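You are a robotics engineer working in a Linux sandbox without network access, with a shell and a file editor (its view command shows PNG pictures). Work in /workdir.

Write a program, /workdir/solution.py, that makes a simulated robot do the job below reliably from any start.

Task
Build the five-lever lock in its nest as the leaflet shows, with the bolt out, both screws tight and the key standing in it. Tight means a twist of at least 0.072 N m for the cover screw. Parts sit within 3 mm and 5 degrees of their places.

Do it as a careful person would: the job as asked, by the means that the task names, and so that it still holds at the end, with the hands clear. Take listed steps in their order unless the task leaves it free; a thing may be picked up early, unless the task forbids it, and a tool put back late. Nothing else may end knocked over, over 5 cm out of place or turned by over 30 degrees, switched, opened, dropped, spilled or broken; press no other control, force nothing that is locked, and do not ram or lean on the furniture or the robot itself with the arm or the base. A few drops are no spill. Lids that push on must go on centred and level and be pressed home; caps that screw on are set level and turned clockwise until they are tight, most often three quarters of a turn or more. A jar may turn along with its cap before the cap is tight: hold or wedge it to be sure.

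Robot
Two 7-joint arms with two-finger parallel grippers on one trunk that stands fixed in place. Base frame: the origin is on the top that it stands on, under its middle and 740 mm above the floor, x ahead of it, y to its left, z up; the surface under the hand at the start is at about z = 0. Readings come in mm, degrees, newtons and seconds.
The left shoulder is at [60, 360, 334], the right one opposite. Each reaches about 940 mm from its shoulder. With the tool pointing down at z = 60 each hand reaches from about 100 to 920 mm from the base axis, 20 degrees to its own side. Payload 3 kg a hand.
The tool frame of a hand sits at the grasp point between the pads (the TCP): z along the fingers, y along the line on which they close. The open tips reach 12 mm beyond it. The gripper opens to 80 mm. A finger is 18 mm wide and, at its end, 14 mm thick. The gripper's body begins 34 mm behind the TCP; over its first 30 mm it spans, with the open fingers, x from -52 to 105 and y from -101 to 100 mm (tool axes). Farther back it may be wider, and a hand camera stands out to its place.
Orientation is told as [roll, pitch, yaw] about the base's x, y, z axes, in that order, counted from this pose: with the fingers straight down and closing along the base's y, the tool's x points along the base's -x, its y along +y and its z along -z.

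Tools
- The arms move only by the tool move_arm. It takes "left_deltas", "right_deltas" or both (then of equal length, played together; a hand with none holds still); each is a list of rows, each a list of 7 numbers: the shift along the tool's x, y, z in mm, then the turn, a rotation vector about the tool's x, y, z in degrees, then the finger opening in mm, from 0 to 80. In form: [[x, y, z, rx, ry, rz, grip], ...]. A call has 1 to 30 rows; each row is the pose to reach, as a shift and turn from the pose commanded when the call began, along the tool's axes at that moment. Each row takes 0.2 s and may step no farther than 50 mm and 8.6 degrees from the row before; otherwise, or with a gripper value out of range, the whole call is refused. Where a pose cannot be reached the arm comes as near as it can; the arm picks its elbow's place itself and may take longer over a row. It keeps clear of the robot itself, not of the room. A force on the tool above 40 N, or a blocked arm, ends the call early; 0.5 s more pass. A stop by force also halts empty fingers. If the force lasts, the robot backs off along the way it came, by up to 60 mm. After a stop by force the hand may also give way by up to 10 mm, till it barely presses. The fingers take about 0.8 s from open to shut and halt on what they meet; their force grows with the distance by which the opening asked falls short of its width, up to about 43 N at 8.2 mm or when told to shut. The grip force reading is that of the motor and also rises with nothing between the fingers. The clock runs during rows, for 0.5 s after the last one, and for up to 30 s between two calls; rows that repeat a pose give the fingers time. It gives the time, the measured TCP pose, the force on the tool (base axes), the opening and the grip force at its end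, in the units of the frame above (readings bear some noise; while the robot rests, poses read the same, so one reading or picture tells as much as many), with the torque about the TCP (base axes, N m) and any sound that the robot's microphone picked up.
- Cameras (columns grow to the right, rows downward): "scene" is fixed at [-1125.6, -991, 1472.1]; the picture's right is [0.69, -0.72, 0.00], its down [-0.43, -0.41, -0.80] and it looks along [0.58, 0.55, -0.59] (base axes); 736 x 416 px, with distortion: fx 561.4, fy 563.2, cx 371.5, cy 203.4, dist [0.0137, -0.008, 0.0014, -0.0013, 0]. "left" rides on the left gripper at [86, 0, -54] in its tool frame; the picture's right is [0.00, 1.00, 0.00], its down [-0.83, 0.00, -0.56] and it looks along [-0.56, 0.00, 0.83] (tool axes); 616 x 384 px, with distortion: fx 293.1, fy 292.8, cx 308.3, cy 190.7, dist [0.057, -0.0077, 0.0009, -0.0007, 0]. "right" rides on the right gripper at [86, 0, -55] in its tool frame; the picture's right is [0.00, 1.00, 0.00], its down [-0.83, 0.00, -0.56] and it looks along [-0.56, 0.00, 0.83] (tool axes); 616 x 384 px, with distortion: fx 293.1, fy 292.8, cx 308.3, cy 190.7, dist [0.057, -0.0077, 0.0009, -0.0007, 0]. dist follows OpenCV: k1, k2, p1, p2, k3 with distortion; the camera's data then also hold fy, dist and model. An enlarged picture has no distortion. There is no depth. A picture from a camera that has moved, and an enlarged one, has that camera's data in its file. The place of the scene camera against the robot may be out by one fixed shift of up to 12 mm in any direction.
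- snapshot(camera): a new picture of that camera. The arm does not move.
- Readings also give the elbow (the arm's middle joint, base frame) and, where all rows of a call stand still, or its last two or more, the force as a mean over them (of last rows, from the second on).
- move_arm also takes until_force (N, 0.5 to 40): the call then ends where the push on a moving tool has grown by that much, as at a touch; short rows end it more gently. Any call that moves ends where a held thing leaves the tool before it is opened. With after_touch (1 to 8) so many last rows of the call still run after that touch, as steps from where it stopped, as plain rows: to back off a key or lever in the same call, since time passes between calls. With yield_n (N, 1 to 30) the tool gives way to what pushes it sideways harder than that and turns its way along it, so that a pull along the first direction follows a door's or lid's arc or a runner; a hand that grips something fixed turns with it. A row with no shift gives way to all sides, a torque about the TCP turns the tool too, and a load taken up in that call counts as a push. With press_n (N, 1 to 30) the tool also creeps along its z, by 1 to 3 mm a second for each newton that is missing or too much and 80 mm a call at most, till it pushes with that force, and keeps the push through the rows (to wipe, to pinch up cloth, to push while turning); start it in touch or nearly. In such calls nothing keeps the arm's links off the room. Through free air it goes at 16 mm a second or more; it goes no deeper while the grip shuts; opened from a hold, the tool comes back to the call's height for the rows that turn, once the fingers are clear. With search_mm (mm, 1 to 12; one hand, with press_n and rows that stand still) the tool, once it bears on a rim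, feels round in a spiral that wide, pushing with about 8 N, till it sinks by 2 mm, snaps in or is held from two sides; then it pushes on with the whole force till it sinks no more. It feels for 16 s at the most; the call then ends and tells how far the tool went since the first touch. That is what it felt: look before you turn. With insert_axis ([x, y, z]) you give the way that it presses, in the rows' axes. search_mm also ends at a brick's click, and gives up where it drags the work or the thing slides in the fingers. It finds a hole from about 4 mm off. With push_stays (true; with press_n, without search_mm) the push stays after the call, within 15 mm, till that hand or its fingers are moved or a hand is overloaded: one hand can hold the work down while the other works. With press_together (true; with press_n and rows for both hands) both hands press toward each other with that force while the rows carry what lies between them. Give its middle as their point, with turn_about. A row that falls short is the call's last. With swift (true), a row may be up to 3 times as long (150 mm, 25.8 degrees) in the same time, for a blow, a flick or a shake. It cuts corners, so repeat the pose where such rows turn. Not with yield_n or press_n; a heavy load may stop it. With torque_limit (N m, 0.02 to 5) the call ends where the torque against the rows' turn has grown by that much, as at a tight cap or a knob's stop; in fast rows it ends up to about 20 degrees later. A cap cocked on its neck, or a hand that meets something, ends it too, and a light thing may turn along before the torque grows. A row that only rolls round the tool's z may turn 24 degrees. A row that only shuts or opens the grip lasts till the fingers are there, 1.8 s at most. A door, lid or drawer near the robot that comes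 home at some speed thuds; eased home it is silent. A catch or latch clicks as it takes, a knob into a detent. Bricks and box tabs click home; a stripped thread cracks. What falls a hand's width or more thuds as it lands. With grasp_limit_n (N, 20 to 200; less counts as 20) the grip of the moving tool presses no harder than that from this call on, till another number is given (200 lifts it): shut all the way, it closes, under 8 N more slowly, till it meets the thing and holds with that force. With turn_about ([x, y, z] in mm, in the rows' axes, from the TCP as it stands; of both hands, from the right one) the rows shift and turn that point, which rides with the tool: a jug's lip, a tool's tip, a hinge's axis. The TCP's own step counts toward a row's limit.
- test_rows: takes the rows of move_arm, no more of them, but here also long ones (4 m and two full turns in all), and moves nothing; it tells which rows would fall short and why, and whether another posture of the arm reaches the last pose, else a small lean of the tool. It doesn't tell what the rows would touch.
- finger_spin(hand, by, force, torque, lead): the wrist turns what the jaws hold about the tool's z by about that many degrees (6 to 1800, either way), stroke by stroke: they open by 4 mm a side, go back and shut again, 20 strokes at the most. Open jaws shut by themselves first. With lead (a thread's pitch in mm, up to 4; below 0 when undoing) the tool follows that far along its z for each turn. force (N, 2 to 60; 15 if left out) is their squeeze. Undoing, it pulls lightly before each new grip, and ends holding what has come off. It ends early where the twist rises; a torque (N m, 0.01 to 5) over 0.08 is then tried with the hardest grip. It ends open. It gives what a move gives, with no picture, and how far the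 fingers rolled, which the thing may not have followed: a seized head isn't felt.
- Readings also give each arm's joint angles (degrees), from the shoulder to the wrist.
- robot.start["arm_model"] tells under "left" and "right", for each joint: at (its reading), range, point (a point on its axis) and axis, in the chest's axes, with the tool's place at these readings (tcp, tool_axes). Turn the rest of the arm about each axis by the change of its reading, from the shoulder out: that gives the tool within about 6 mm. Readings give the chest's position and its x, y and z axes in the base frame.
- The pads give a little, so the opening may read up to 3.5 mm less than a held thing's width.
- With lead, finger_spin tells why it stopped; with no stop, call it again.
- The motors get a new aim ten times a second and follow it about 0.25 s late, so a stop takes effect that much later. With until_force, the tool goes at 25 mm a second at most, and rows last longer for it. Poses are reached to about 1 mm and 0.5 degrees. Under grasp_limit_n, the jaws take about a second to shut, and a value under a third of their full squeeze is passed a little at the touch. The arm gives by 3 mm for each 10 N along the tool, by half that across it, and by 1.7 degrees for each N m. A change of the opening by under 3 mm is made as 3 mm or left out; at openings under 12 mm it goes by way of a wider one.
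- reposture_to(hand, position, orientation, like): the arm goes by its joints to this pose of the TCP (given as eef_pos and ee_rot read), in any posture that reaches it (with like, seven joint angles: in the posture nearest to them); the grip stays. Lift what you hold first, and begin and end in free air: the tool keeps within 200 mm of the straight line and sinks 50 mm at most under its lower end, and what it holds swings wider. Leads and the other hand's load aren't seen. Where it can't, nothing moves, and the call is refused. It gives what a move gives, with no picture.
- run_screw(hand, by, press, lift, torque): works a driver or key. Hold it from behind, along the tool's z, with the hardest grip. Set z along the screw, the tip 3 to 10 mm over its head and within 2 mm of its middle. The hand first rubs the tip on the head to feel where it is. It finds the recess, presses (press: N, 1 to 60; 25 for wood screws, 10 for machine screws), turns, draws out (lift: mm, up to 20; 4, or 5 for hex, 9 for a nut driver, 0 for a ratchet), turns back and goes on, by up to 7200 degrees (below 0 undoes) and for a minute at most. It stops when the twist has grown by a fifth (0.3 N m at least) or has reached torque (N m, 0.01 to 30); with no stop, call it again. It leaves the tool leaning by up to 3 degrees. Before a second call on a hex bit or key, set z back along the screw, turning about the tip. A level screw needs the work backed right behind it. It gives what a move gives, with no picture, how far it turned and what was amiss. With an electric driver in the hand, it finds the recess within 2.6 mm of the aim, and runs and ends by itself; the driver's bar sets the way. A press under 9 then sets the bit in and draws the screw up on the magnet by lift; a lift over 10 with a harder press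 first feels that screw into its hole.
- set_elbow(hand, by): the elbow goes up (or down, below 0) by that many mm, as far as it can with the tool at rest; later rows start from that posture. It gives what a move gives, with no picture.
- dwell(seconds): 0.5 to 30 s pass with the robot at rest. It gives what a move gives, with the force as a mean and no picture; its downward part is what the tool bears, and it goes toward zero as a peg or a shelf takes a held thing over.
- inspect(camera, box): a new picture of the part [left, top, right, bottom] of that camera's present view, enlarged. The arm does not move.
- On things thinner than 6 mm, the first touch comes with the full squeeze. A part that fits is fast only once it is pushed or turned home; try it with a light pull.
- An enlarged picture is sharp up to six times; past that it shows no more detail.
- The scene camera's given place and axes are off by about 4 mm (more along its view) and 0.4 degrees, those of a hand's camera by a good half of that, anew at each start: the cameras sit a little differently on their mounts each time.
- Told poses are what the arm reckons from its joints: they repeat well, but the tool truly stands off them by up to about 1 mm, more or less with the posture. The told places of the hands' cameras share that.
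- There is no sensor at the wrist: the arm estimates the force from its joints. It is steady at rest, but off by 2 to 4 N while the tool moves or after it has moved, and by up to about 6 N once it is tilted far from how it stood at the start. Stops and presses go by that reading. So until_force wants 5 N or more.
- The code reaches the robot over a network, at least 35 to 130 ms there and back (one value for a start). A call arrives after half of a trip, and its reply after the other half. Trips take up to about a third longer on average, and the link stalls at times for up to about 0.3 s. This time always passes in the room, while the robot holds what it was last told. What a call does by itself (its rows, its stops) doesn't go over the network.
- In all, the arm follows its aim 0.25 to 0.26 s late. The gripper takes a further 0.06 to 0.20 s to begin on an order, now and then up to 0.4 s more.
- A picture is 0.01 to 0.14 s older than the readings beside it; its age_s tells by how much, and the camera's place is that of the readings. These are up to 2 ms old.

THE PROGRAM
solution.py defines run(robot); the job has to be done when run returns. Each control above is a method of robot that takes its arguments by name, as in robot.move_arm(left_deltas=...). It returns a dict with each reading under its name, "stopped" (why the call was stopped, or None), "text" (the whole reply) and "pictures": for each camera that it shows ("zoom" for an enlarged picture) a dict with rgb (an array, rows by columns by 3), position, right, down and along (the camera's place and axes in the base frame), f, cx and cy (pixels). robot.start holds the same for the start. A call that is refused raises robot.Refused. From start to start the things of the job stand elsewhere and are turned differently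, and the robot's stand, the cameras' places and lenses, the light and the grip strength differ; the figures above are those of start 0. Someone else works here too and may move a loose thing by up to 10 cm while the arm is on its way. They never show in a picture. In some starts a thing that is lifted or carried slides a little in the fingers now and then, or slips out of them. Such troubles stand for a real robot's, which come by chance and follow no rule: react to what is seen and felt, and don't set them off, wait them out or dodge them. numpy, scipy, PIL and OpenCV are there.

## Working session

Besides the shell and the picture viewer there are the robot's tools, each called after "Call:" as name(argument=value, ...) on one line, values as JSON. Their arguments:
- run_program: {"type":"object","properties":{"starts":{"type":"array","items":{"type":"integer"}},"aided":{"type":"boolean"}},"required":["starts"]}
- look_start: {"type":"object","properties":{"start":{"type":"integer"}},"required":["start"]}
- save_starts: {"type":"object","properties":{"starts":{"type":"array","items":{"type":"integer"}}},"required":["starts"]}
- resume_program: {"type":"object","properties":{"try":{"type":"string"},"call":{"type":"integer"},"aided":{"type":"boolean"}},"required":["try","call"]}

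Start 0 reads:
time_s: 0.0
left_eef_pos: [512.6, 370.0, 355.3]
left_ee_rot: [0.0, 0.0, 0.0]
left_wrist_force: [0.0, 0.0, 0.0]
left_ft_torque: [0.0, 0.0, 0.0]
left_finger_gap: 80.0
left_grasp_force: 0.0
left_joint angles: [-0.2, -17.4, -0.9, 133.9, -0.3, 63.4, -1.0]
left_elbow: [44.0, 361.0, 660.0]
right_eef_pos: [551.9, -94.5, 269.9]
right_ee_rot: [0.0, 0.0, 0.0]
right_wrist_force: [0.0, 0.0, 0.0]
right_ft_torque: [0.0, 0.0, 0.0]
right_finger_gap: 80.0
right_grasp_force: 0.1
right_joint angles: [23.8, 5.7, 4.6, 121.0, -0.6, 53.3, 28.7]
right_elbow: [161.0, -308.0, 640.1]
chest position: [0.1, 0.1, 333.8]
chest axes: [[1.0, 0.0004, 0.0], [-0.0004, 1.0, 0.0], [0.0, 0.0, 1.0]]
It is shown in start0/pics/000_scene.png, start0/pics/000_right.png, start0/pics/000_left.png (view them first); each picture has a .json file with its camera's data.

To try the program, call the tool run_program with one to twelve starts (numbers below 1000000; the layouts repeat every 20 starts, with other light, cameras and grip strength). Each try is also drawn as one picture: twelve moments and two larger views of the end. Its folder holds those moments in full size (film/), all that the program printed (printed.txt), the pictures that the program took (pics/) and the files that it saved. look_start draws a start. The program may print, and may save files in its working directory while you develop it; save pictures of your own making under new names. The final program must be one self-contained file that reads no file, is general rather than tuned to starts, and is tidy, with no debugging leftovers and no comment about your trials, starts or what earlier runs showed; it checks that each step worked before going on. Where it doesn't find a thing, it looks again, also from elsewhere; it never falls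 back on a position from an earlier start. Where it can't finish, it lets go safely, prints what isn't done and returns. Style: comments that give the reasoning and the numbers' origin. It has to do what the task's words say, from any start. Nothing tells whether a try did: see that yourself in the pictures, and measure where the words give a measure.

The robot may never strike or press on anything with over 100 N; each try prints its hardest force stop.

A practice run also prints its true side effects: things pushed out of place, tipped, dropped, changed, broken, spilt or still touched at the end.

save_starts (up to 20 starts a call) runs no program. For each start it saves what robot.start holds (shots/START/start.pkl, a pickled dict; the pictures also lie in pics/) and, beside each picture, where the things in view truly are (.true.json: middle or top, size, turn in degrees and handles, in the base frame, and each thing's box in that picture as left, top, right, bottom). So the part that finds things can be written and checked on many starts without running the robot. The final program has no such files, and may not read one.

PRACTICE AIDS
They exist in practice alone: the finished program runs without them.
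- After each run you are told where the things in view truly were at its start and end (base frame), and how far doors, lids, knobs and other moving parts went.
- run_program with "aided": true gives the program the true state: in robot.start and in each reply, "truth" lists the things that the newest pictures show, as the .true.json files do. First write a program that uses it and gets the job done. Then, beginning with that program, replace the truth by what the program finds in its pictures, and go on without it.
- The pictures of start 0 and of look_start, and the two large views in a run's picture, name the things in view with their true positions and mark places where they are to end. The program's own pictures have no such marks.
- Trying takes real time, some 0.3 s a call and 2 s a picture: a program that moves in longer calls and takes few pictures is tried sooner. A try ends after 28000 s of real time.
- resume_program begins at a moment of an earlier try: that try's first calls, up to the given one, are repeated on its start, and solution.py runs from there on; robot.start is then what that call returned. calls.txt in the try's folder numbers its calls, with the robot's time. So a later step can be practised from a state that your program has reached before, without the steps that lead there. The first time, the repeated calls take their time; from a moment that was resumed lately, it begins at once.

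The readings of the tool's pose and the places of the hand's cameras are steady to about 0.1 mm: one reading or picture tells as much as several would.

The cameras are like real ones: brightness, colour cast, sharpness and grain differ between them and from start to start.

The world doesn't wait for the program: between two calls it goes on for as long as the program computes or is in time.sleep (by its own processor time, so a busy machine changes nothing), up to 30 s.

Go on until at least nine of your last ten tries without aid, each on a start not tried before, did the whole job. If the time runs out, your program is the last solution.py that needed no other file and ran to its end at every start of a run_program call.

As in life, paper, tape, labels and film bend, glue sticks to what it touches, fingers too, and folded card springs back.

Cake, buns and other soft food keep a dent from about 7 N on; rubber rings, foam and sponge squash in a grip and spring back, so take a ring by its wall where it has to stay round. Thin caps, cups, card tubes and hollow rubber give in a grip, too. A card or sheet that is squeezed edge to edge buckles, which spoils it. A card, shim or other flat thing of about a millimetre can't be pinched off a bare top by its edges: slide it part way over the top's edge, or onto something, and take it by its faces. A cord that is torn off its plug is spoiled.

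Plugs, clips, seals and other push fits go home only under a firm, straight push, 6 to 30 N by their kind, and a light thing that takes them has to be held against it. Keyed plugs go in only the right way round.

```bash
cd /workdir; ls -laR . | head -50; cat start0/pics/*.json; nproc; free -g; python3 -c "import cv2, scipy, numpy; print(cv2.__version__, scipy.__version__, numpy.__version__)"
```

```text
.:
total 16
drwxr-xr-x  4 agent agent 4096 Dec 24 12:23 .
drwxr-xr-x 22 root  root  4096 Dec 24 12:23 ..
drwxr-xr-x  2 agent agent 4096 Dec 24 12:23 pics
drwxr-xr-x  3 agent agent 4096 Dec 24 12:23 start0

./pics:
total 8
drwxr-xr-x 2 agent agent 4096 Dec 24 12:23 .
drwxr-xr-x 4 agent agent 4096 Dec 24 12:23 ..

./start0:
total 12
drwxr-xr-x 3 agent agent 4096 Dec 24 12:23 .
drwxr-xr-x 4 agent agent 4096 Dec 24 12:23 ..
drwxr-xr-x 2 agent agent 4096 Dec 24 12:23 pics

./start0/pics:
total 1000
drwxr-xr-x 2 agent agent   4096 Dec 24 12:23 .
drwxr-xr-x 3 agent agent   4096 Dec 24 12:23 ..
-rw-r--r-- 1 agent agent    269 Jan  1  1970 000_left.json
-rw-r--r-- 1 agent agent 356453 Jan  1  1970 000_left.png
-rw-r--r-- 1 agent agent    269 Jan  1  1970 000_right.json
-rw-r--r-- 1 agent agent 222451 Jan  1  1970 000_right.png
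-rw-r--r-- 1 agent agent    274 Jan  1  1970 000_scene.json
-rw-r--r-- 1 agent agent 416060 Jan  1  1970 000_scene.png
{"position": [426.6, 370.0, 410.9], "right": [0.0016, 1.0, -0.0], "down": [0.8264, -0.0013, 0.5631], "along": [0.5631, -0.0009, -0.8264], "f": 293.1, "cx": 308.3, "cy": 190.7, "fy": 292.8, "dist": [0.057, -0.0077, 0.0009, -0.0007, 0], "model": "radial", "age_s": 0.042}{"position": [466.3, -95.3, 324.4], "right": [0.0004, 1.0, 0.0001], "down": [0.827, -0.0004, 0.5622], "along": [0.5622, -0.0001, -0.827], "f": 293.1, "cx": 308.3, "cy": 190.7, "fy": 292.8, "dist": [0.057, -0.0077, 0.0009, -0.0007, 0], "model": "radial", "age_s": 0.051}{"position": [-1125.6, -991.0, 1472.1], "right": [0.6896, -0.7242, 0.0], "down": [-0.4305, -0.41, -0.8041], "along": [0.5823, 0.5545, -0.5945], "f": 561.4, "cx": 371.5, "cy": 203.4, "fy": 563.2, "dist": [0.0137, -0.008, 0.0014, -0.0013, 0], "model": "radial", "age_s": 0.09}2
               total        used        free      shared  buff/cache   available
Mem:               3           0           3           0           0           3
Swap:              0           0           0
4.12.0 1.16.1 2.3.5
```

View /workdir/start0/pics/000_scene.png

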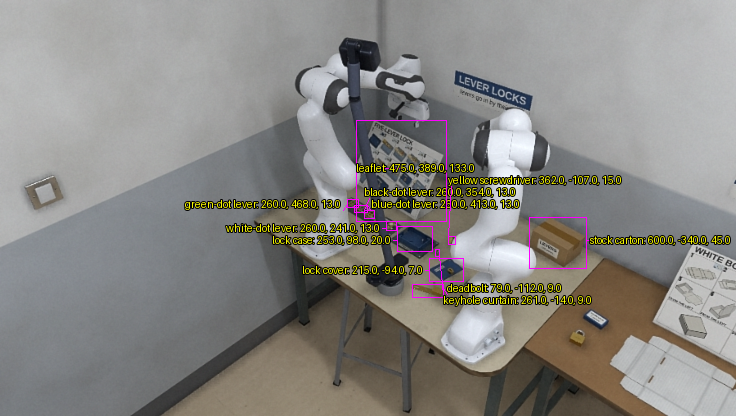

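View /workdir/start0/pics/000_right.png

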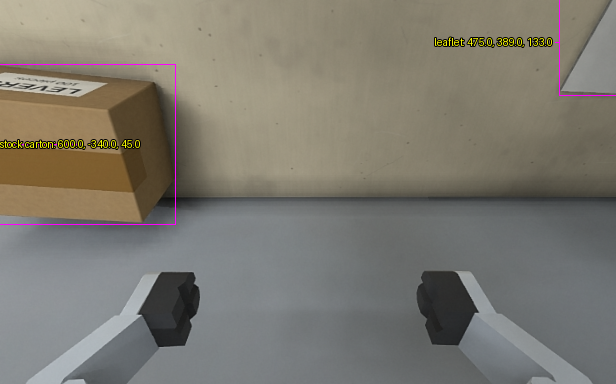

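View /workdir/start0/pics/000_left.png

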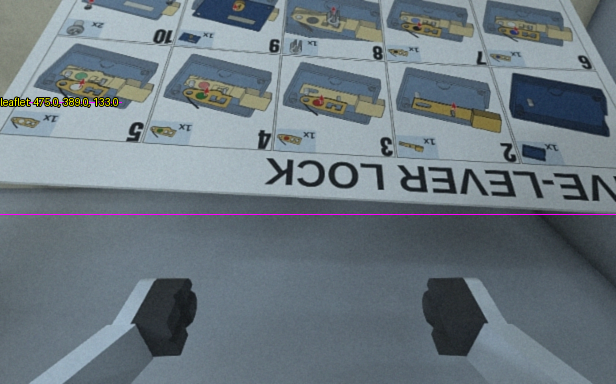

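Call:
save_starts(starts=[0,1,2,3,4,5,6,7,8,9,10,11,12,13,14,15,16,17,18,19])

```text
shots/0: start.pkl, pics/000_scene.true.json, pics/000_right.true.json, pics/000_left.true.json
shots/1: start.pkl, pics/000_scene.true.json, pics/000_right.true.json, pics/000_left.true.json
shots/2: start.pkl, pics/000_scene.true.json, pics/000_right.true.json, pics/000_left.true.json
shots/3: start.pkl, pics/000_scene.true.json, pics/000_right.true.json, pics/000_left.true.json
shots/4: start.pkl, pics/000_scene.true.json, pics/000_right.true.json, pics/000_left.true.json
shots/5: start.pkl, pics/000_scene.true.json, pics/000_right.true.json, pics/000_left.true.json
shots/6: start.pkl, pics/000_scene.true.json, pics/000_right.true.json, pics/000_left.true.json
shots/7: start.pkl, pics/000_scene.true.json, pics/000_right.true.json, pics/000_left.true.json
shots/8: start.pkl, pics/000_scene.true.json, pics/000_right.true.json, pics/000_left.true.json
shots/9: start.pkl, pics/000_scene.true.json, pics/000_right.true.json, pics/000_left.true.json
shots/10: start.pkl, pics/000_scene.true.json, pics/000_right.true.json, pics/000_left.true.json
shots/11: start.pkl, pics/000_scene.true.json, pics/000_right.true.json, pics/000_left.true.json
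shots/12: start.pkl, pics/000_scene.true.json, pics/000_right.true.json, pics/000_left.true.json
shots/13: start.pkl, pics/000_scene.true.json, pics/000_right.true.json, pics/000_left.true.json
shots/14: start.pkl, pics/000_scene.true.json, pics/000_right.true.json, pics/000_left.true.json
shots/15: start.pkl, pics/000_scene.true.json, pics/000_right.true.json, pics/000_left.true.json
shots/16: start.pkl, pics/000_scene.true.json, pics/000_right.true.json, pics/000_left.true.json
shots/17: start.pkl, pics/000_scene.true.json, pics/000_right.true.json, pics/000_left.true.json
shots/18: start.pkl, pics/000_scene.true.json, pics/000_right.true.json, pics/000_left.true.json
shots/19: start.pkl, pics/000_scene.true.json, pics/000_right.true.json, pics/000_left.true.json
```

```bash
cd /workdir; cat shots/0/pics/000_scene.true.json; echo; cat shots/1/pics/000_scene.true.json; echo; python3 -c "
import pickle
d=pickle.load(open('shots/0/start.pkl','rb'))
for k,v in d.items():
    if k!='pictures': print(k, v)
print({k:{a:(b if a!='rgb' else b.shape) for a,b in v.items()} for k,v in d['pictures'].items()})
"
```

```text
{"time_s": 0.0, "things": [{"name": "deadbolt", "centre": [79.0, -112.0, 9.0], "size": [114.0, 26.0, 18.0], "yaw": 110.0, "tilt": 0, "foot_top_z": [0.0, 18.0], "box": [412, 284, 443, 297]}, {"name": "green-dot lever", "centre": [260.0, 468.0, 13.0], "size": [62.0, 43.0, 2.0], "yaw": -3.0, "tilt": 0, "foot_top_z": [12.0, 14.0], "box": [347, 199, 358, 207]}, {"name": "white-dot lever", "centre": [260.0, 241.0, 13.0], "size": [62.0, 40.0, 2.0], "yaw": 1.0, "tilt": 0, "foot_top_z": [12.0, 14.0], "box": [386, 221, 396, 230]}, {"name": "blue-dot lever", "centre": [260.0, 413.0, 13.0], "size": [62.0, 38.0, 2.0], "yaw": -1.0, "tilt": 0, "foot_top_z": [12.0, 14.0], "box":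 [354, 205, 367, 212]}, {"name": "black-dot lever", "centre": [260.0, 354.0, 13.0], "size": [62.0, 41.0, 2.0], "yaw": 3.0, "tilt": 0, "foot_top_z": [12.0, 14.0], "box": [364, 210, 374, 218]}, {"name": "keyhole curtain", "centre": [261.0, -14.0, 9.0], "size": [15.0, 19.0, 19.0], "yaw": -76.0, "tilt": 0, "foot_top_z": [0.0, 19.0], "box": [435, 249, 439, 256]}, {"name": "lock cover", "centre": [215.0, -94.0, 7.0], "size": [109.0, 77.0, 14.0], "yaw": -11.0, "tilt": 0, "foot_top_z": [0.0, 15.0], "box": [429, 258, 463, 281]}, {"name": "leaflet", "centre": [475.0, 389.0, 133.0], "size": [420.0, 193.0, 265.0], "yaw": -94.0, "tilt": 0, "foot_top_z": [0.0, 265.0], "box": [356, 120, 446, 221]}, {"name": "yellow screwdriver", "centre": [362.0, -107.0, 15.0], "size": [204.0, 34.0, 31.0], "yaw": -83.0, "tilt": 0, "foot_top_z": [0.0, 31.0], "handles": [[355.0, -51.0, 15.0]], "box": [448, 236, 455, 244]}, {"name": "stock carton", "centre": [600.0, -340.0, 45.0], "size": [160.0, 120.0, 90.0], "yaw": -95.0, "tilt": 0, "foot_top_z": [0.0, 90.0], "box": [529, 217, 586, 268]}, {"name": "lock case", "centre": [253.0, 98.0, 20.0], "size": [116.0, 84.0, 24.0], "yaw": -90.0, "tilt": 0, "foot_top_z": [8.0, 33.0], "box": [397, 226, 432, 251]}]}
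{"time_s": 0.0, "things": [{"name": "deadbolt", "centre": [372.0, -292.0, 9.0], "size": [114.0, 26.0, 18.0], "yaw": -58.0, "tilt": 0, "foot_top_z": [0.0, 18.0], "box": [483, 180, 527, 207]}, {"name": "red-dot lever", "centre": [310.0, 298.0, 13.0], "size": [62.0, 39.0, 2.0], "yaw": 2.0, "tilt": 0, "foot_top_z": [12.0, 14.0], "box": [260, 184, 276, 208]}, {"name": "green-dot lever", "centre": [310.0, 467.0, 13.0], "size": [62.0, 43.0, 2.0], "yaw": -3.0, "tilt": 0, "foot_top_z": [12.0, 14.0], "box": [193, 178, 208, 202]}, {"name": "white-dot lever", "centre": [310.0, 241.0, 13.0], "size": [62.0, 40.0, 2.0], "yaw": 1.0, "tilt": 0, "foot_top_z": [12.0, 14.0], "box": [283, 185, 299, 209]}, {"name": "blue-dot lever", "centre": [310.0, 413.0, 13.0], "size": [62.0, 38.0, 2.0], "yaw": -1.0, "tilt": 0, "foot_top_z": [12.0, 14.0], "box": [215, 180, 230, 203]}, {"name": "black-dot lever", "centre": [310.0, 354.0, 13.0], "size": [62.0, 41.0, 2.0], "yaw": 3.0, "tilt": 0, "foot_top_z": [12.0, 14.0], "box": [237, 181, 254, 205]}, {"name": "keyhole curtain", "centre": [164.0, 197.0, 9.0], "size": [15.0, 19.0, 19.0], "yaw": 74.0, "tilt": 0, "foot_top_z": [0.0, 19.0], "box": [296, 251, 304, 261]}, {"name": "lock cover", "centre": [57.0, -175.0, 7.0], "size": [109.0, 77.0, 14.0], "yaw": 55.0, "tilt": 0, "foot_top_z": [0.0, 15.0], "box": [426, 290, 484, 346]}, {"name": "lever key", "centre": [266.0, -273.0, 41.0], "size": [6.0, 26.0, 76.0], "yaw": -90.0, "tilt": 2, "foot_top_z": [3.0, 79.0], "box": [499, 221, 507, 235]}, {"name": "leaflet", "centre": [552.0, 240.0, 133.0], "size": [420.0, 193.0, 265.0], "yaw": -91.0, "tilt": 0, "foot_top_z": [0.0, 265.0], "box": [201, 27, 388, 153]}, {"name": "yellow screwdriver", "centre": [446.0, -92.0, 15.0], "size": [204.0, 34.0, 31.0], "yaw": -91.0, "tilt":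 0, "foot_top_z": [0.0, 31.0], "handles": [[447.0, -35.0, 15.0]], "box": [387, 146, 467, 164]}, {"name": "stock carton", "centre": [650.0, -340.0, 45.0], "size": [160.0, 120.0, 90.0], "yaw": -95.0, "tilt": 0, "foot_top_z": [0.0, 90.0], "box": [491, 55, 566, 121]}, {"name": "lock case", "centre": [303.0, 98.0, 20.0], "size": [116.0, 84.0, 24.0], "yaw": -90.0, "tilt": 0, "foot_top_z": [8.0, 33.0], "box": [322, 184, 372, 222]}]}
stopped None
text time_s: 0.0
left_eef_pos: [512.6, 370.0, 355.3]
left_ee_rot: [0.0, 0.0, 0.0]
left_wrist_force: [0.0, 0.0, 0.0]
left_ft_torque: [0.0, 0.0, 0.0]
left_finger_gap: 80.0
left_grasp_force: 0.0
left_joint angles: [-0.2, -17.4, -0.9, 133.9, -0.3, 63.4, -1.0]
left_elbow: [44.0, 361.0, 660.0]
right_eef_pos: [551.9, -94.5, 269.9]
right_ee_rot: [0.0, 0.0, 0.0]
right_wrist_force: [0.0, 0.0, 0.0]
right_ft_torque: [0.0, 0.0, 0.0]
right_finger_gap: 80.0
right_grasp_force: 0.1
right_joint angles: [23.8, 5.7, 4.6, 121.0, -0.6, 53.3, 28.7]
right_elbow: [161.0, -308.0, 640.1]
chest position: [0.1, 0.1, 333.8]
chest axes: [[1.0, 0.0004, 0.0], [-0.0004, 1.0, 0.0], [0.0, 0.0, 1.0]]
time_s 0.0
left_eef_pos [512.6, 370.0, 355.3]
left_ee_rot [0.0, 0.0, 0.0]
left_wrist_force [0.0, 0.0, 0.0]
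left_ft_torque [0.0, 0.0, 0.0]
left_finger_gap 80.0
left_grasp_force 0.0
left_joint angles [-0.2, -17.4, -0.9, 133.9, -0.3, 63.4, -1.0]
left_elbow [44.0, 361.0, 660.0]
right_eef_pos [551.9, -94.5, 269.9]
right_ee_rot [0.0, 0.0, 0.0]
right_wrist_force [0.0, 0.0, 0.0]
right_ft_torque [0.0, 0.0, 0.0]
right_finger_gap 80.0
right_grasp_force 0.1
right_joint angles [23.8, 5.7, 4.6, 121.0, -0.6, 53.3, 28.7]
right_elbow [161.0, -308.0, 640.1]
chest position [0.1, 0.1, 333.8]
chest axes [[1.0, 0.0004, 0.0], [-0.0004, 1.0, 0.0], [0.0, 0.0, 1.0]]
arm_model {'left': {'at': [-0.22, -17.37, -0.94, 133.94, -0.3, 63.4, -1.03], 'range': [[-164.0, 164.0], [-99.0, 99.0], [-164.0, 164.0], [6.0, 174.0], [-164.0, 164.0], [-33.0, 179.0], [-209.0, 119.0]], 'point': [[60.0, 360.0, 0.0], [60.0, 360.0, 0.0], [-34.4, 359.6, 301.6], [44.4, 361.3, 326.3], [424.6, 368.2, 228.3], [424.6, 368.2, 228.3], [512.7, 369.7, 121.3]], 'axis': [[0.0, 0.0, -1.0], [-0.0039, 1.0, 0.0], [0.2986, 0.0012, -0.9544], [-0.0195, 0.9998, -0.0049], [-0.8943, -0.0153, 0.4473], [-0.0172, 0.9999, -0.0002], [-0.0006, 0.0002, 1.0]], 'slides': [False, False, False, False, False, False, False], 'tcp': [512.8, 369.7, 21.3], 'tool_axes': [[-1.0, 0.0009, -0.0006], [0.0009, 1.0, -0.0002], [0.0006, -0.0002, -1.0]]}, 'right': {'at': [23.83, 5.73, 4.6, 121.0, -0.57, 53.3, 28.73], 'range': [[-164.0, 164.0], [-99.0, 99.0], [-164.0, 164.0], [6.0, 174.0], [-164.0, 164.0], [-33.0, 179.0], [-209.0, 119.0]], 'point': [[60.0, -360.0, 0.0], [60.0, -360.0, 0.0], [88.9, -347.2, 314.5], [161.0, -308.1, 306.2], [474.6, -137.1, 142.8], [474.6, -137.1, 142.8], [551.7, -94.7, 35.8]], 'axis': [[0.0, 0.0, 1.0], [-0.4041, 0.9147, 0.0], [0.0914, 0.0404, 0.995], [-0.4758, 0.8795, 0.008], [0.7028, 0.3856, -0.5978], [-0.481, 0.8767, 0.0001], [-0.0002, -0.0001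, -1.0]], 'slides': [False, False, False, False, False, False, False], 'tcp': [551.7, -94.7, -64.2], 'tool_axes': [[-1.0, -0.0004, 0.0002], [-0.0004, 1.0, -0.0001], [-0.0002, -0.0001, -1.0]]}}
{'scene': {'position': array([-1125.6,  -991. ,  1472.1]), 'right': array([ 0.6896, -0.7242,  0.    ]), 'down': array([-0.4305, -0.41  , -0.8041]), 'along': array([ 0.5823,  0.5545, -0.5945]), 'f': 561.4, 'cx': 371.5, 'cy': 203.4, 'fy': 563.2, 'dist': array([ 0.0137, -0.008 ,  0.0014, -0.0013,  0.    ]), 'model': 'radial', 'age_s': 0.09, 'rgb': (416, 736, 3)}, 'right': {'position': array([466.3, -95.3, 324.4]), 'right': array([4.e-04, 1.e+00, 1.e-04]), 'down': array([ 8.270e-01, -4.000e-04,  5.622e-01]), 'along': array([ 5.622e-01, -1.000e-04, -8.270e-01]), 'f': 293.1, 'cx': 308.3, 'cy': 190.7, 'fy': 292.8, 'dist': array([ 0.057 , -0.0077,  0.0009, -0.0007,  0.    ]), 'model': 'radial', 'age_s': 0.051, 'rgb': (384, 616, 3)}, 'left': {'position': array([426.6, 370. , 410.9]), 'right': array([ 0.0016,  1.    , -0.    ]), 'down': array([ 0.8264, -0.0013,  0.5631]), 'along': array([ 0.5631, -0.0009, -0.8264]), 'f': 293.1, 'cx': 308.3, 'cy': 190.7, 'fy': 292.8, 'dist': array([ 0.057 , -0.0077,  0.0009, -0.0007,  0.    ]), 'model': 'radial', 'age_s': 0.042, 'rgb': (384, 616, 3)}}
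```

```bash
cd /workdir; python3 -c "
import json,pickle,numpy as np
from PIL import Image
for s in range(20):
    T={}
    for c in ['scene','left','right']:
        for t in json.load(open(f'shots/{s}/pics/000_{c}.true.json'))['things']: T[t['name']]=t
    d=pickle.load(open(f'shots/{s}/start.pkl','rb'))
    print('---',s,d['left_eef_pos'],d['left_ee_rot'],d['right_eef_pos'],d['right_ee_rot'],d['pictures']['scene']['position'], d['arm_model']['left']['point'][0], d['chest position'])
    for n in sorted(T): print('   ',n,T[n]['centre'],T[n]['yaw'],T[n]['size'] if s<3 else '')
ims=[Image.fromarray(pickle.load(open(f'shots/{s}/start.pkl','rb'))['pictures']['scene']['rgb']) for s in range(20)]
for k in range(4):
    W=Image.new('RGB',(736*2,416*3))
    for i in range(5): W.paste(ims[k*5+i],((i%2)*736,(i//2)*416))
    W.save(f'pics/m{k}.png')
" > /tmp/o.txt; head -75 /tmp/o.txt; grep -- --- /tmp/o.txt
```

```text
--- 0 [512.6, 370.0, 355.3] [0.0, 0.0, 0.0] [551.9, -94.5, 269.9] [0.0, 0.0, 0.0] [-1125.6  -991.   1472.1] [60.0, 360.0, 0.0] [0.1, 0.1, 333.8]
    black-dot lever [260.0, 354.0, 13.0] 3.0 [62.0, 41.0, 2.0]
    blue-dot lever [260.0, 413.0, 13.0] -1.0 [62.0, 38.0, 2.0]
    deadbolt [79.0, -112.0, 9.0] 110.0 [114.0, 26.0, 18.0]
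    green-dot lever [260.0, 468.0, 13.0] -3.0 [62.0, 43.0, 2.0]
    keyhole curtain [261.0, -14.0, 9.0] -76.0 [15.0, 19.0, 19.0]
    leaflet [475.0, 389.0, 133.0] -94.0 [420.0, 193.0, 265.0]
    lock case [253.0, 98.0, 20.0] -90.0 [116.0, 84.0, 24.0]
    lock cover [215.0, -94.0, 7.0] -11.0 [109.0, 77.0, 14.0]
    stock carton [600.0, -340.0, 45.0] -95.0 [160.0, 120.0, 90.0]
    white-dot lever [260.0, 241.0, 13.0] 1.0 [62.0, 40.0, 2.0]
    yellow screwdriver [362.0, -107.0, 15.0] -83.0 [204.0, 34.0, 31.0]
--- 1 [565.3, 362.8, 248.8] [0.0, 0.0, 0.0] [592.7, -117.6, 316.0] [0.0, 0.0, 0.0] [ -37.1   15.4 1049.8] [60.0, 360.0, 0.0] [0.2, 0.0, 334.0]
    black-dot lever [310.0, 354.0, 13.0] 3.0 [62.0, 41.0, 2.0]
    blue-dot lever [310.0, 413.0, 13.0] -1.0 [62.0, 38.0, 2.0]
    deadbolt [372.0, -292.0, 9.0] -58.0 [114.0, 26.0, 18.0]
    green-dot lever [310.0, 467.0, 13.0] -3.0 [62.0, 43.0, 2.0]
    keyhole curtain [164.0, 197.0, 9.0] 74.0 [15.0, 19.0, 19.0]
    leaflet [552.0, 240.0, 133.0] -91.0 [420.0, 193.0, 265.0]
    lever key [266.0, -273.0, 41.0] -90.0 [6.0, 26.0, 76.0]
    lock case [303.0, 98.0, 20.0] -90.0 [116.0, 84.0, 24.0]
    lock cover [57.0, -175.0, 7.0] 55.0 [109.0, 77.0, 14.0]
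    red-dot lever [310.0, 298.0, 13.0] 2.0 [62.0, 39.0, 2.0]
    stock carton [650.0, -340.0, 45.0] -95.0 [160.0, 120.0, 90.0]
    white-dot lever [310.0, 241.0, 13.0] 1.0 [62.0, 40.0, 2.0]
    yellow screwdriver [446.0, -92.0, 15.0] -91.0 [204.0, 34.0, 31.0]
--- 2 [555.5, 221.8, 284.9] [0.0, 0.0, 0.1] [439.7, -269.7, 261.0] [0.0, -0.1, 0.2] [-112.3  -91.8 1087.4] [60.0, 360.0, 0.0] [0.1, -0.0, 333.9]
    black-dot lever [310.0, 304.0, 13.0] 3.0 [62.0, 41.0, 2.0]
    blue-dot lever [310.0, 363.0, 13.0] -1.0 [62.0, 38.0, 2.0]
    cover screw [379.0, -331.0, 4.0] 82.0 [9.0, 9.0, 16.0]
    deadbolt [373.0, -437.0, 9.0] -35.0 [114.0, 26.0, 18.0]
    green-dot lever [310.0, 418.0, 13.0] -3.0 [62.0, 43.0, 2.0]
    keyhole curtain [220.0, 99.0, 9.0] 173.0 [15.0, 19.0, 19.0]
    leaflet [581.0, 299.0, 133.0] -98.0 [420.0, 193.0, 265.0]
    lever key [266.0, -323.0, 41.0] -90.0 [6.0, 26.0, 76.0]
    lock case [303.0, 48.0, 20.0] -90.0 [116.0, 84.0, 24.0]
    lock cover [297.0, -149.0, 7.0] -41.0 [109.0, 77.0, 14.0]
    red-dot lever [310.0, 248.0, 13.0] 2.0 [62.0, 39.0, 2.0]
    stock carton [650.0, -390.0, 45.0] -95.0 [160.0, 120.0, 90.0]
    white-dot lever [310.0, 191.0, 13.0] 1.0 [62.0, 40.0, 2.0]
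    yellow screwdriver [483.0, -166.0, 15.0] -53.0 [204.0, 34.0, 31.0]
--- 3 [477.5, 291.6, 282.1] [0.0, 0.1, 0.0] [604.9, -73.1, 278.1] [0.0, 0.0, 0.0] [ -11.   -33.5 1048.8] [60.0, 360.0, 0.0] [-0.1, -0.1, 334.0]
    black-dot lever [310.0, 354.0, 13.0] 3.0 
    blue-dot lever [310.0, 413.0, 13.0] -1.0 
    cover screw [292.0, -64.0, 4.0] 162.0 
    deadbolt [382.0, -194.0, 9.0] -128.0 
    green-dot lever [310.0, 468.0, 13.0] -3.0 
    keyhole curtain [323.0, -31.0, 9.0] -118.0 
    leaflet [536.0, 337.0, 133.0] -87.0 
    lever key [266.0, -273.0, 41.0] -90.0 
    lock case [303.0, 98.0, 20.0] -90.0 
    lock cover [172.0, -69.0, 7.0] -131.0 
    red-dot lever [310.0, 298.0, 13.0] 2.0 
    stock carton [650.0, -340.0, 45.0] -95.0 
    white-dot lever [310.0, 241.0, 13.0] 1.0 
    yellow screwdriver [577.0, -5.0, 15.0] -90.0 
--- 4 [605.6, 263.3, 296.4] [0.0, 0.0, 0.0] [468.8, -209.0, 343.2] [0.0, 0.0, 0.0] [  69.8  -29.  1105.3] [60.0, 360.0, 0.0] [-0.2, -0.1, 334.0]
    black-dot lever [310.0, 304.0, 13.0] 3.0 
    blue-dot lever [310.0, 363.0, 13.0] -1.0 
    deadbolt [143.0, -145.0, 9.0] 130.0 
    green-dot lever [310.0, 417.0, 13.0] -3.0 
    keyhole curtain [242.0, -149.0, 9.0] 49.0 
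    leaflet [607.0, 198.0, 133.0] -85.0 
    lever key [266.0, -323.0, 41.0] -90.0 
    lock case [303.0, 48.0, 20.0] -90.0 
    lock cover [415.0, -338.0, 7.0] 59.0 
    red-dot lever [310.0, 248.0, 13.0] 2.0 
    stock carton [650.0, -390.0, 45.0] -95.0 
    white-dot lever [307.0, 188.0, 13.0] -8.0 
    yellow screwdriver [448.0, -125.0, 15.0] -89.0 
--- 5 [515.5, 217.6, 262.2] [0.0, -0.1, -0.1] [537.4, -175.5, 259.9] [0.0, 0.0, 0.0] [-101.4   62.  1034.7] [60.0, 360.0, 0.0] [-0.1, -0.0, 333.9]
    black-dot lever [310.0, 254.0, 13.0] 3.0 
    blue-dot lever [310.0, 313.0, 13.0] -1.0 
    cover screw [407.0, -221.0, 4.0] -128.0 
    deadbolt [126.0, -65.0, 9.0] -125.0 
--- 0 [512.6, 370.0, 355.3] [0.0, 0.0, 0.0] [551.9, -94.5, 269.9] [0.0, 0.0, 0.0] [-1125.6  -991.   1472.1] [60.0, 360.0, 0.0] [0.1, 0.1, 333.8]
--- 1 [565.3, 362.8, 248.8] [0.0, 0.0, 0.0] [592.7, -117.6, 316.0] [0.0, 0.0, 0.0] [ -37.1   15.4 1049.8] [60.0, 360.0, 0.0] [0.2, 0.0, 334.0]
--- 2 [555.5, 221.8, 284.9] [0.0, 0.0, 0.1] [439.7, -269.7, 261.0] [0.0, -0.1, 0.2] [-112.3  -91.8 1087.4] [60.0, 360.0, 0.0] [0.1, -0.0, 333.9]
--- 3 [477.5, 291.6, 282.1] [0.0, 0.1, 0.0] [604.9, -73.1, 278.1] [0.0, 0.0, 0.0] [ -11.   -33.5 1048.8] [60.0, 360.0, 0.0] [-0.1, -0.1, 334.0]
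--- 4 [605.6, 263.3, 296.4] [0.0, 0.0, 0.0] [468.8, -209.0, 343.2] [0.0, 0.0, 0.0] [  69.8  -29.  1105.3] [60.0, 360.0, 0.0] [-0.2, -0.1, 334.0]
--- 5 [515.5, 217.6, 262.2] [0.0, -0.1, -0.1] [537.4, -175.5, 259.9] [0.0, 0.0, 0.0] [-101.4   62.  1034.7] [60.0, 360.0, 0.0] [-0.1, -0.0, 333.9]
--- 6 [530.3, 346.9, 328.8] [0.2, -0.1, 0.1] [623.8, -73.7, 296.6] [0.0, 0.0, 0.0] [-90.1  18.1 884.2] [60.0, 360.0, 0.0] [0.1, 0.1, 333.8]
--- 7 [533.4, 318.1, 345.2] [0.0, 0.1, 0.1] [646.9, -105.9, 251.4] [0.1, 0.0, -0.1] [  69.3 -844.3  390.2] [60.0, 360.0, 0.0] [0.1, 0.2, 334.0]
--- 8 [496.2, 476.7, 304.8] [0.0, 0.0, 0.0] [562.9, -118.3, 279.7] [0.0, 0.0, 0.0] [-182.1  -60.2 1387. ] [60.0, 360.0, 0.0] [-0.1, 0.1, 333.9]
--- 9 [545.8, 392.0, 248.6] [0.1, 0.0, -0.1] [557.8, -47.6, 350.0] [0.0, 0.0, 0.0] [ -91.1  -55.2 1060.7] [60.0, 360.0, 0.0] [-0.1, 0.0, 334.1]
--- 10 [622.3, 295.3, 313.1] [0.0, 0.0, 0.1] [509.1, -233.9, 259.1] [0.0, 0.0, -0.1] [-103.     8.5  872.8] [60.0, 360.0, 0.0] [-0.1, -0.1, 334.0]
--- 11 [509.1, 228.7, 284.2] [0.0, 0.0, 0.0] [636.4, -234.4, 309.8] [-0.1, 0.0, 0.0] [-98.2   6.9 876. ] [60.0, 360.0, 0.0] [-0.0, 0.1, 334.1]
--- 12 [589.8, 350.1, 284.8] [0.0, 0.0, 0.0] [538.2, -151.6, 261.4] [0.0, 0.0, 0.0] [  67.1   25.2 1096.9] [60.0, 360.0, 0.0] [0.0, 0.0, 333.9]
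--- 13 [469.1, 487.3, 354.7] [0.0, 0.0, 0.0] [639.0, -21.2, 255.2] [0.0, 0.0, 0.1] [-97.3  18.  878.2] [60.0, 360.0, 0.0] [0.0, -0.2, 334.1]
--- 14 [610.1, 141.5, 276.2] [0.1, 0.1, -0.1] [586.2, -359.6, 348.5] [0.0, 0.0, 0.0] [   9.4  -23.6 1099.8] [60.0, 360.0, 0.0] [0.0, -0.1, 334.0]
--- 15 [476.3, 473.7, 280.1] [0.0, 0.0, 0.0] [643.8, 1.8, 354.6] [0.0, 0.0, 0.0] [  -1.5   53.3 1041.2] [60.0, 360.0, 0.0] [0.2, -0.0, 333.8]
--- 16 [488.2, 225.9, 339.3] [0.0, 0.0, 0.1] [534.5, -305.0, 320.6] [0.0, 0.0, 0.0] [-87.5   8.4 884.8] [60.0, 360.0, 0.0] [0.1, 0.0, 334.0]
--- 17 [677.0, 152.1, 278.6] [0.0, 0.0, 0.0] [533.5, -389.3, 333.6] [0.0, 0.0, 0.1] [  26.7   37.  1042.5] [60.0, 360.0, 0.0] [-0.1, -0.1, 334.0]
--- 18 [513.7, 352.0, 249.2] [0.0, 0.0, 0.0] [547.5, -66.0, 337.7] [0.0, 0.0, 0.0] [  52.3  -30.8 1066.3] [60.0, 360.0, 0.0] [0.1, -0.1, 333.9]
--- 19 [580.9, 215.4, 304.7] [0.0, 0.0, 0.0] [515.4, -205.4, 250.2] [-0.1, 0.0, 0.1] [-96.3  11.1 877.8] [60.0, 360.0, 0.0] [0.0, -0.1, 333.9]
```

Call:
look_start(start=1)

```text
time_s: 0.0
left_eef_pos: [565.3, 362.8, 248.8]
left_ee_rot: [0.0, 0.0, 0.0]
left_wrist_force: [0.0, 0.0, 0.0]
left_ft_torque: [0.0, 0.0, 0.0]
left_finger_gap: 79.9
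left_grasp_force: 0.1
left_joint angles: [-0.3, -1.0, 0.0, 133.0, 0.0, 48.1, -0.3]
left_elbow: [136.9, 360.2, 650.9]
right_eef_pos: [592.7, -117.6, 316.0]
right_ee_rot: [0.0, 0.0, 0.0]
right_wrist_force: [0.0, 0.0, 0.0]
right_ft_torque: [0.0, 0.0, 0.0]
right_finger_gap: 79.9
right_grasp_force: 0.1
right_joint angles: [19.8, 7.2, 4.8, 111.9, -0.7, 60.9, 25.0]
right_elbow: [171.9, -311.9, 636.8]
chest position: [0.2, 0.0, 334.0]
chest axes: [[1.0, 0.0, 0.0], [0.0, 1.0, 0.0], [0.0, 0.0, 1.0]]
pictures: runs/002_start1/pics/000_scene.png, runs/002_start1/pics/000_right.png, runs/002_start1/pics/000_left.png
```

View /workdir/pics/m0.png

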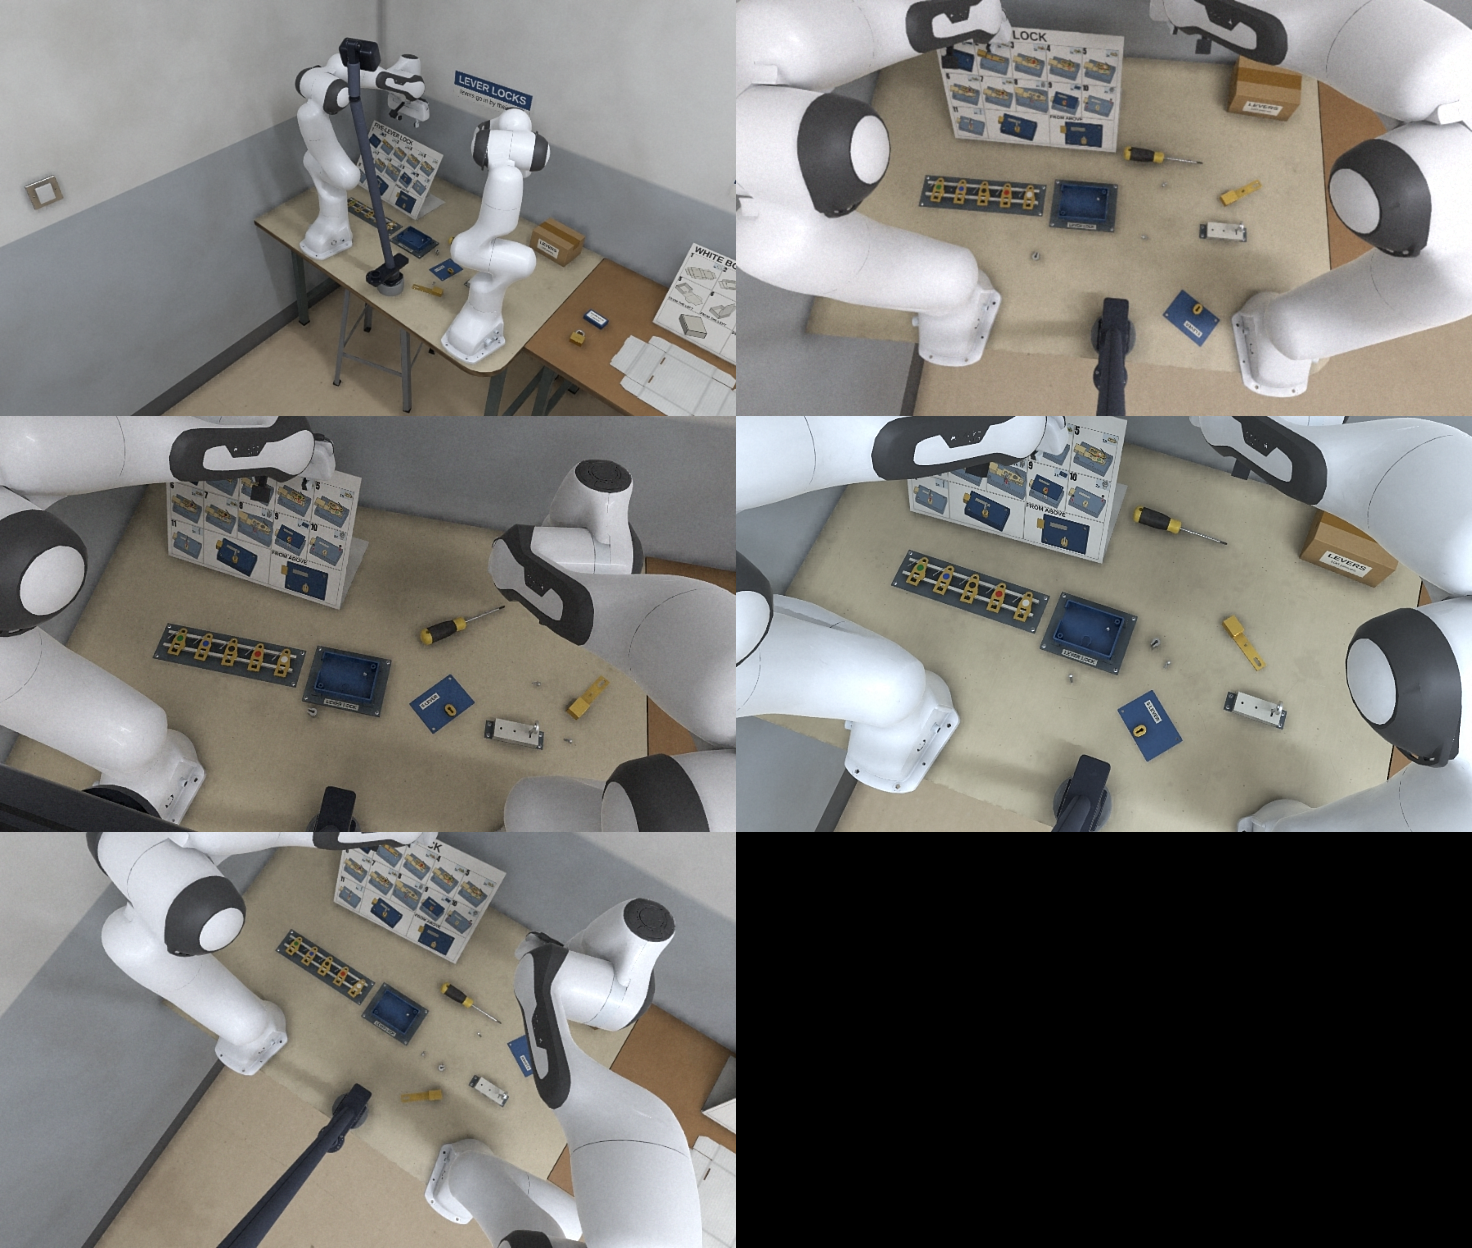

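View /workdir/pics/m1.png

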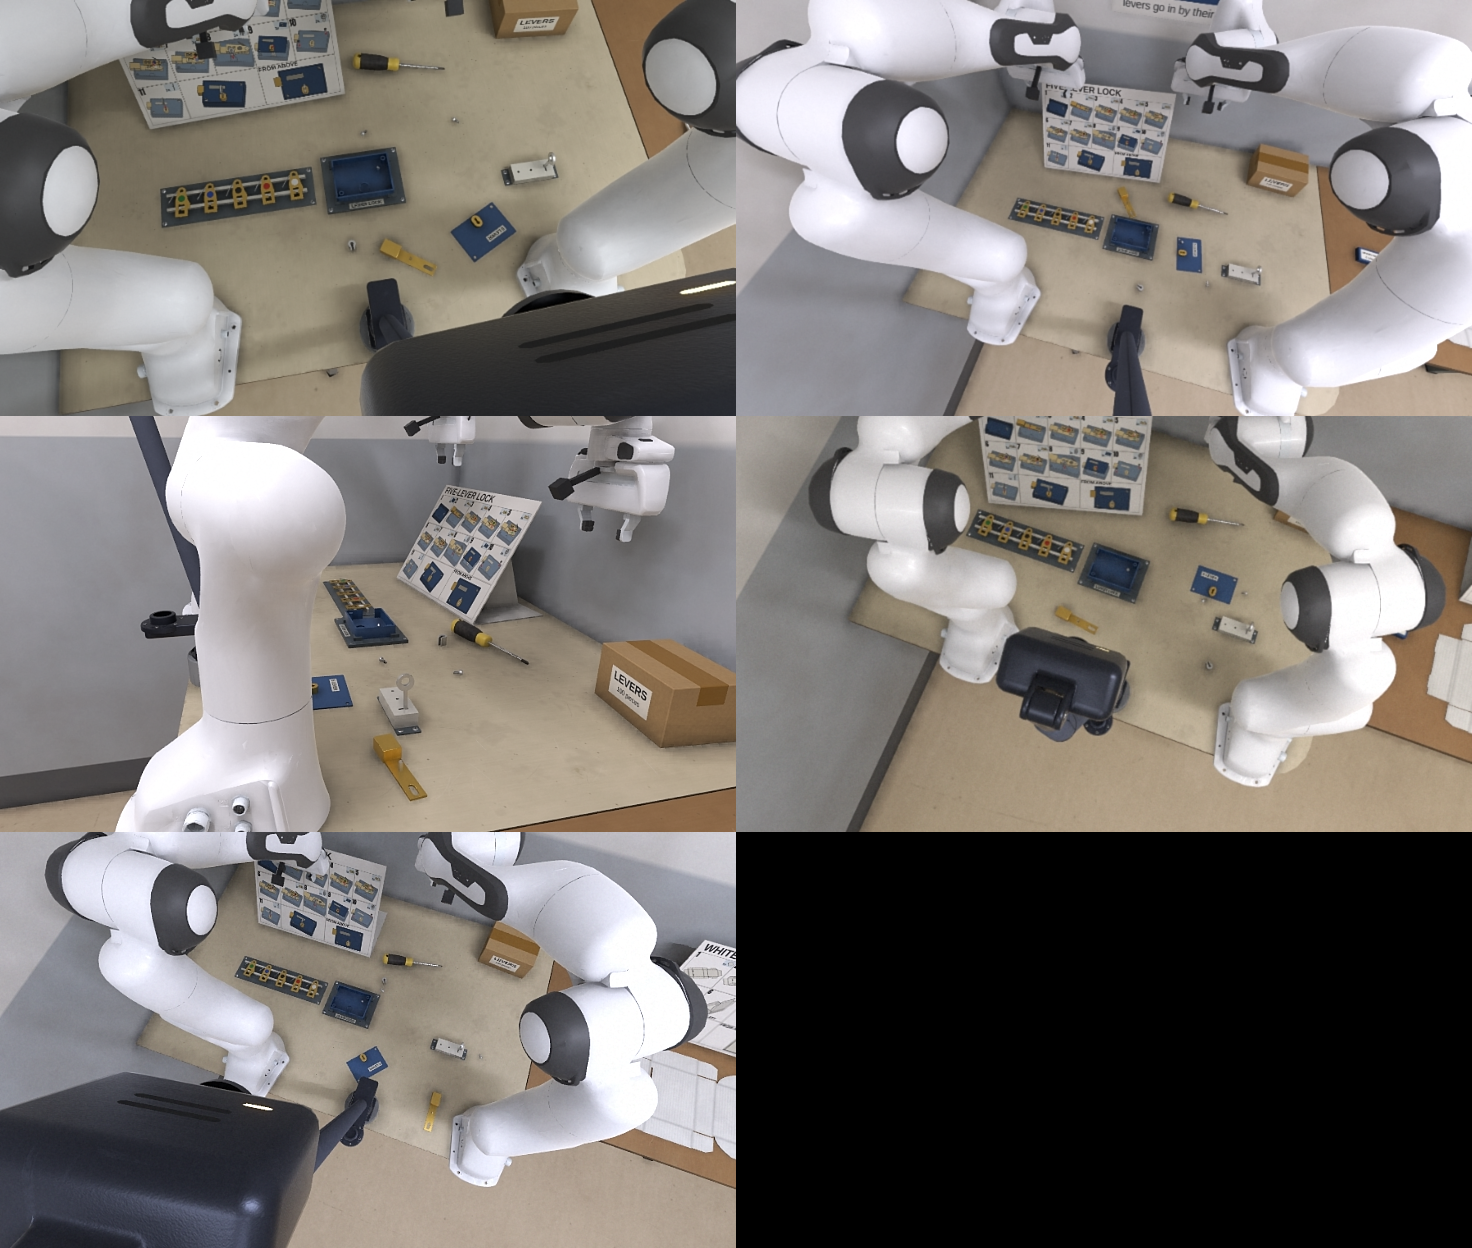

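```bash
cd /workdir; python3 -c "
import json,pickle,numpy as np
names=['lock case','white-dot lever','red-dot lever','green-dot lever','lever key','deadbolt','keyhole curtain','lock cover','cover screw','yellow screwdriver','leaflet','stock carton']
al=set()
for s in range(20):
    T={}
    for c in ['scene','left','right']:
        for t in json.load(open(f'shots/{s}/pics/000_{c}.true.json'))['things']: T[t['name']]=t
    al|=set(T)
    print(s,' | '.join((n.split()[-1][:4]+' %d,%d,%d'%(T[n]['centre'][0],T[n]['centre'][1],T[n]['yaw']) if n in T else '-') for n in names))
print(al)
"
```

```text
0 case 253,98,-90 | leve 260,241,1 | - | leve 260,468,-3 | - | dead 79,-112,110 | curt 261,-14,-76 | cove 215,-94,-11 | - | scre 362,-107,-83 | leaf 475,389,-94 | cart 600,-340,-95
1 case 303,98,-90 | leve 310,241,1 | leve 310,298,2 | leve 310,467,-3 | key 266,-273,-90 | dead 372,-292,-58 | curt 164,197,74 | cove 57,-175,55 | - | scre 446,-92,-91 | leaf 552,240,-91 | cart 650,-340,-95
2 case 303,48,-90 | leve 310,191,1 | leve 310,248,2 | leve 310,418,-3 | key 266,-323,-90 | dead 373,-437,-35 | curt 220,99,173 | cove 297,-149,-41 | scre 379,-331,82 | scre 483,-166,-53 | leaf 581,299,-98 | cart 650,-390,-95
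3 case 303,98,-90 | leve 310,241,1 | leve 310,298,2 | leve 310,468,-3 | key 266,-273,-90 | dead 382,-194,-128 | curt 323,-31,-118 | cove 172,-69,-131 | scre 292,-64,162 | scre 577,-5,-90 | leaf 536,337,-87 | cart 650,-340,-95
4 case 303,48,-90 | leve 307,188,-8 | leve 310,248,2 | leve 310,417,-3 | key 266,-323,-90 | dead 143,-145,130 | curt 242,-149,49 | cove 415,-338,59 | - | scre 448,-125,-89 | leaf 607,198,-85 | cart 650,-390,-95
5 case 303,-2,-90 | leve 310,141,1 | leve 310,198,2 | leve 310,367,-3 | key 266,-373,-90 | dead 126,-65,-125 | curt 167,40,-86 | cove 157,-224,116 | scre 407,-221,-128 | scre 558,-124,-103 | leaf 594,219,-87 | cart 650,-440,-95
6 case 303,48,-90 | leve 310,191,1 | leve 310,248,2 | leve 310,417,-3 | key 266,-323,-90 | dead 421,88,-145 | curt 148,-11,159 | cove 289,-139,-173 | - | scre 466,-147,-93 | leaf 606,210,-85 | cart 650,-390,-95
7 case 303,148,-90 | leve 310,291,1 | leve 310,348,2 | leve 310,517,-3 | key 266,-223,-90 | dead 225,-330,-83 | curt 430,46,-55 | cove 167,-102,-93 | scre 406,-89,145 | scre 514,9,-71 | leaf 604,352,-83 | cart 650,-290,-95
8 case 303,98,-90 | leve 310,241,1 | leve 310,298,2 | leve 310,467,-3 | key 266,-273,-90 | dead 146,143,-97 | curt 149,-211,133 | cove 363,-160,-90 | - | scre 531,-87,-78 | leaf 522,310,-75 | cart 650,-340,-95
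9 case 303,148,-90 | leve 310,291,1 | leve 310,348,2 | leve 310,518,-3 | key 266,-223,-90 | dead 60,-202,-178 | curt 415,72,-64 | cove 130,31,139 | - | scre 515,3,-77 | leaf 581,359,-90 | cart 650,-290,-95
10 case 303,-2,-90 | leve 314,140,4 | leve 310,198,2 | leve 310,367,-3 | key 266,-373,-90 | dead 75,-178,107 | curt 164,49,-102 | cove 346,-204,-86 | - | scre 470,-127,-114 | leaf 533,289,-85 | cart 650,-440,-95
11 case 303,48,-90 | leve 310,191,1 | leve 310,248,2 | leve 310,417,-3 | key 266,-323,-90 | dead 173,-182,173 | curt 366,-167,-171 | cove 439,-315,174 | - | scre 456,-150,-99 | leaf 489,193,-83 | cart 650,-390,-95
12 case 303,98,-90 | leve 310,241,1 | leve 310,298,2 | leve 310,467,-3 | key 266,-273,-90 | dead 333,-145,158 | curt 82,-143,-119 | cove 373,-266,-106 | - | scre 481,-116,-84 | leaf 545,307,-76 | cart 650,-340,-95
13 case 303,98,-90 | leve 309,238,7 | leve 307,299,-1 | leve 310,468,-3 | key 266,-273,-90 | dead 256,-80,-105 | curt 202,200,-86 | cove 380,-62,-81 | - | scre 544,-65,-66 | leaf 509,328,-88 | cart 650,-340,-95
14 case 303,48,-90 | leve 304,190,-3 | leve 310,248,2 | leve 310,417,-3 | key 266,-323,-90 | dead 152,-236,119 | curt 362,-413,-5 | cove 386,-277,-92 | scre 412,-211,146 | scre 527,-146,-99 | leaf 597,225,-85 | cart 650,-390,-95
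15 - | leve 310,241,1 | leve 310,298,2 | leve 310,467,-3 | key 266,-273,-90 | dead 193,-95,15 | curt 399,290,115 | cove 370,-61,-102 | scre 171,-18,-7 | scre 528,-34,-88 | leaf 599,327,-97 | -
16 case 303,48,-90 | leve 306,191,2 | leve 310,248,2 | leve 310,417,-3 | key 266,-323,-90 | dead 151,-233,-26 | curt 134,-56,47 | cove 358,-234,-61 | - | scre 511,-82,-69 | leaf 576,303,-106 | cart 650,-390,-95
17 - | leve 310,91,1 | leve 310,148,2 | leve 310,318,-3 | key 266,-423,-90 | dead 98,-94,158 | curt 404,-70,-91 | cove 339,-337,-78 | - | scre 461,-238,-97 | leaf 594,120,-98 | cart 650,-490,-95
18 case 303,48,-90 | leve 317,186,0 | leve 310,248,2 | leve 310,417,-3 | key 266,-323,-90 | dead 174,-70,2 | curt 283,-67,-18 | cove 262,-165,89 | scre 187,39,55 | scre 508,-106,-82 | leaf 546,275,-76 | cart 650,-390,-95
19 case 303,48,-90 | leve 310,191,1 | leve 310,248,2 | leve 310,418,-3 | key 266,-323,-90 | dead 151,-52,-168 | curt 393,-121,-17 | cove 302,-130,70 | - | scre 510,-170,-98 | leaf 563,204,-86 | cart 650,-390,-95
{'deadbolt', 'lock case', 'lock cover', 'white-dot lever', 'blue-dot lever', 'green-dot lever', 'yellow screwdriver', 'keyhole curtain', 'leaflet', 'red-dot lever', 'stock carton', 'black-dot lever', 'lever key', 'cover screw'}
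```

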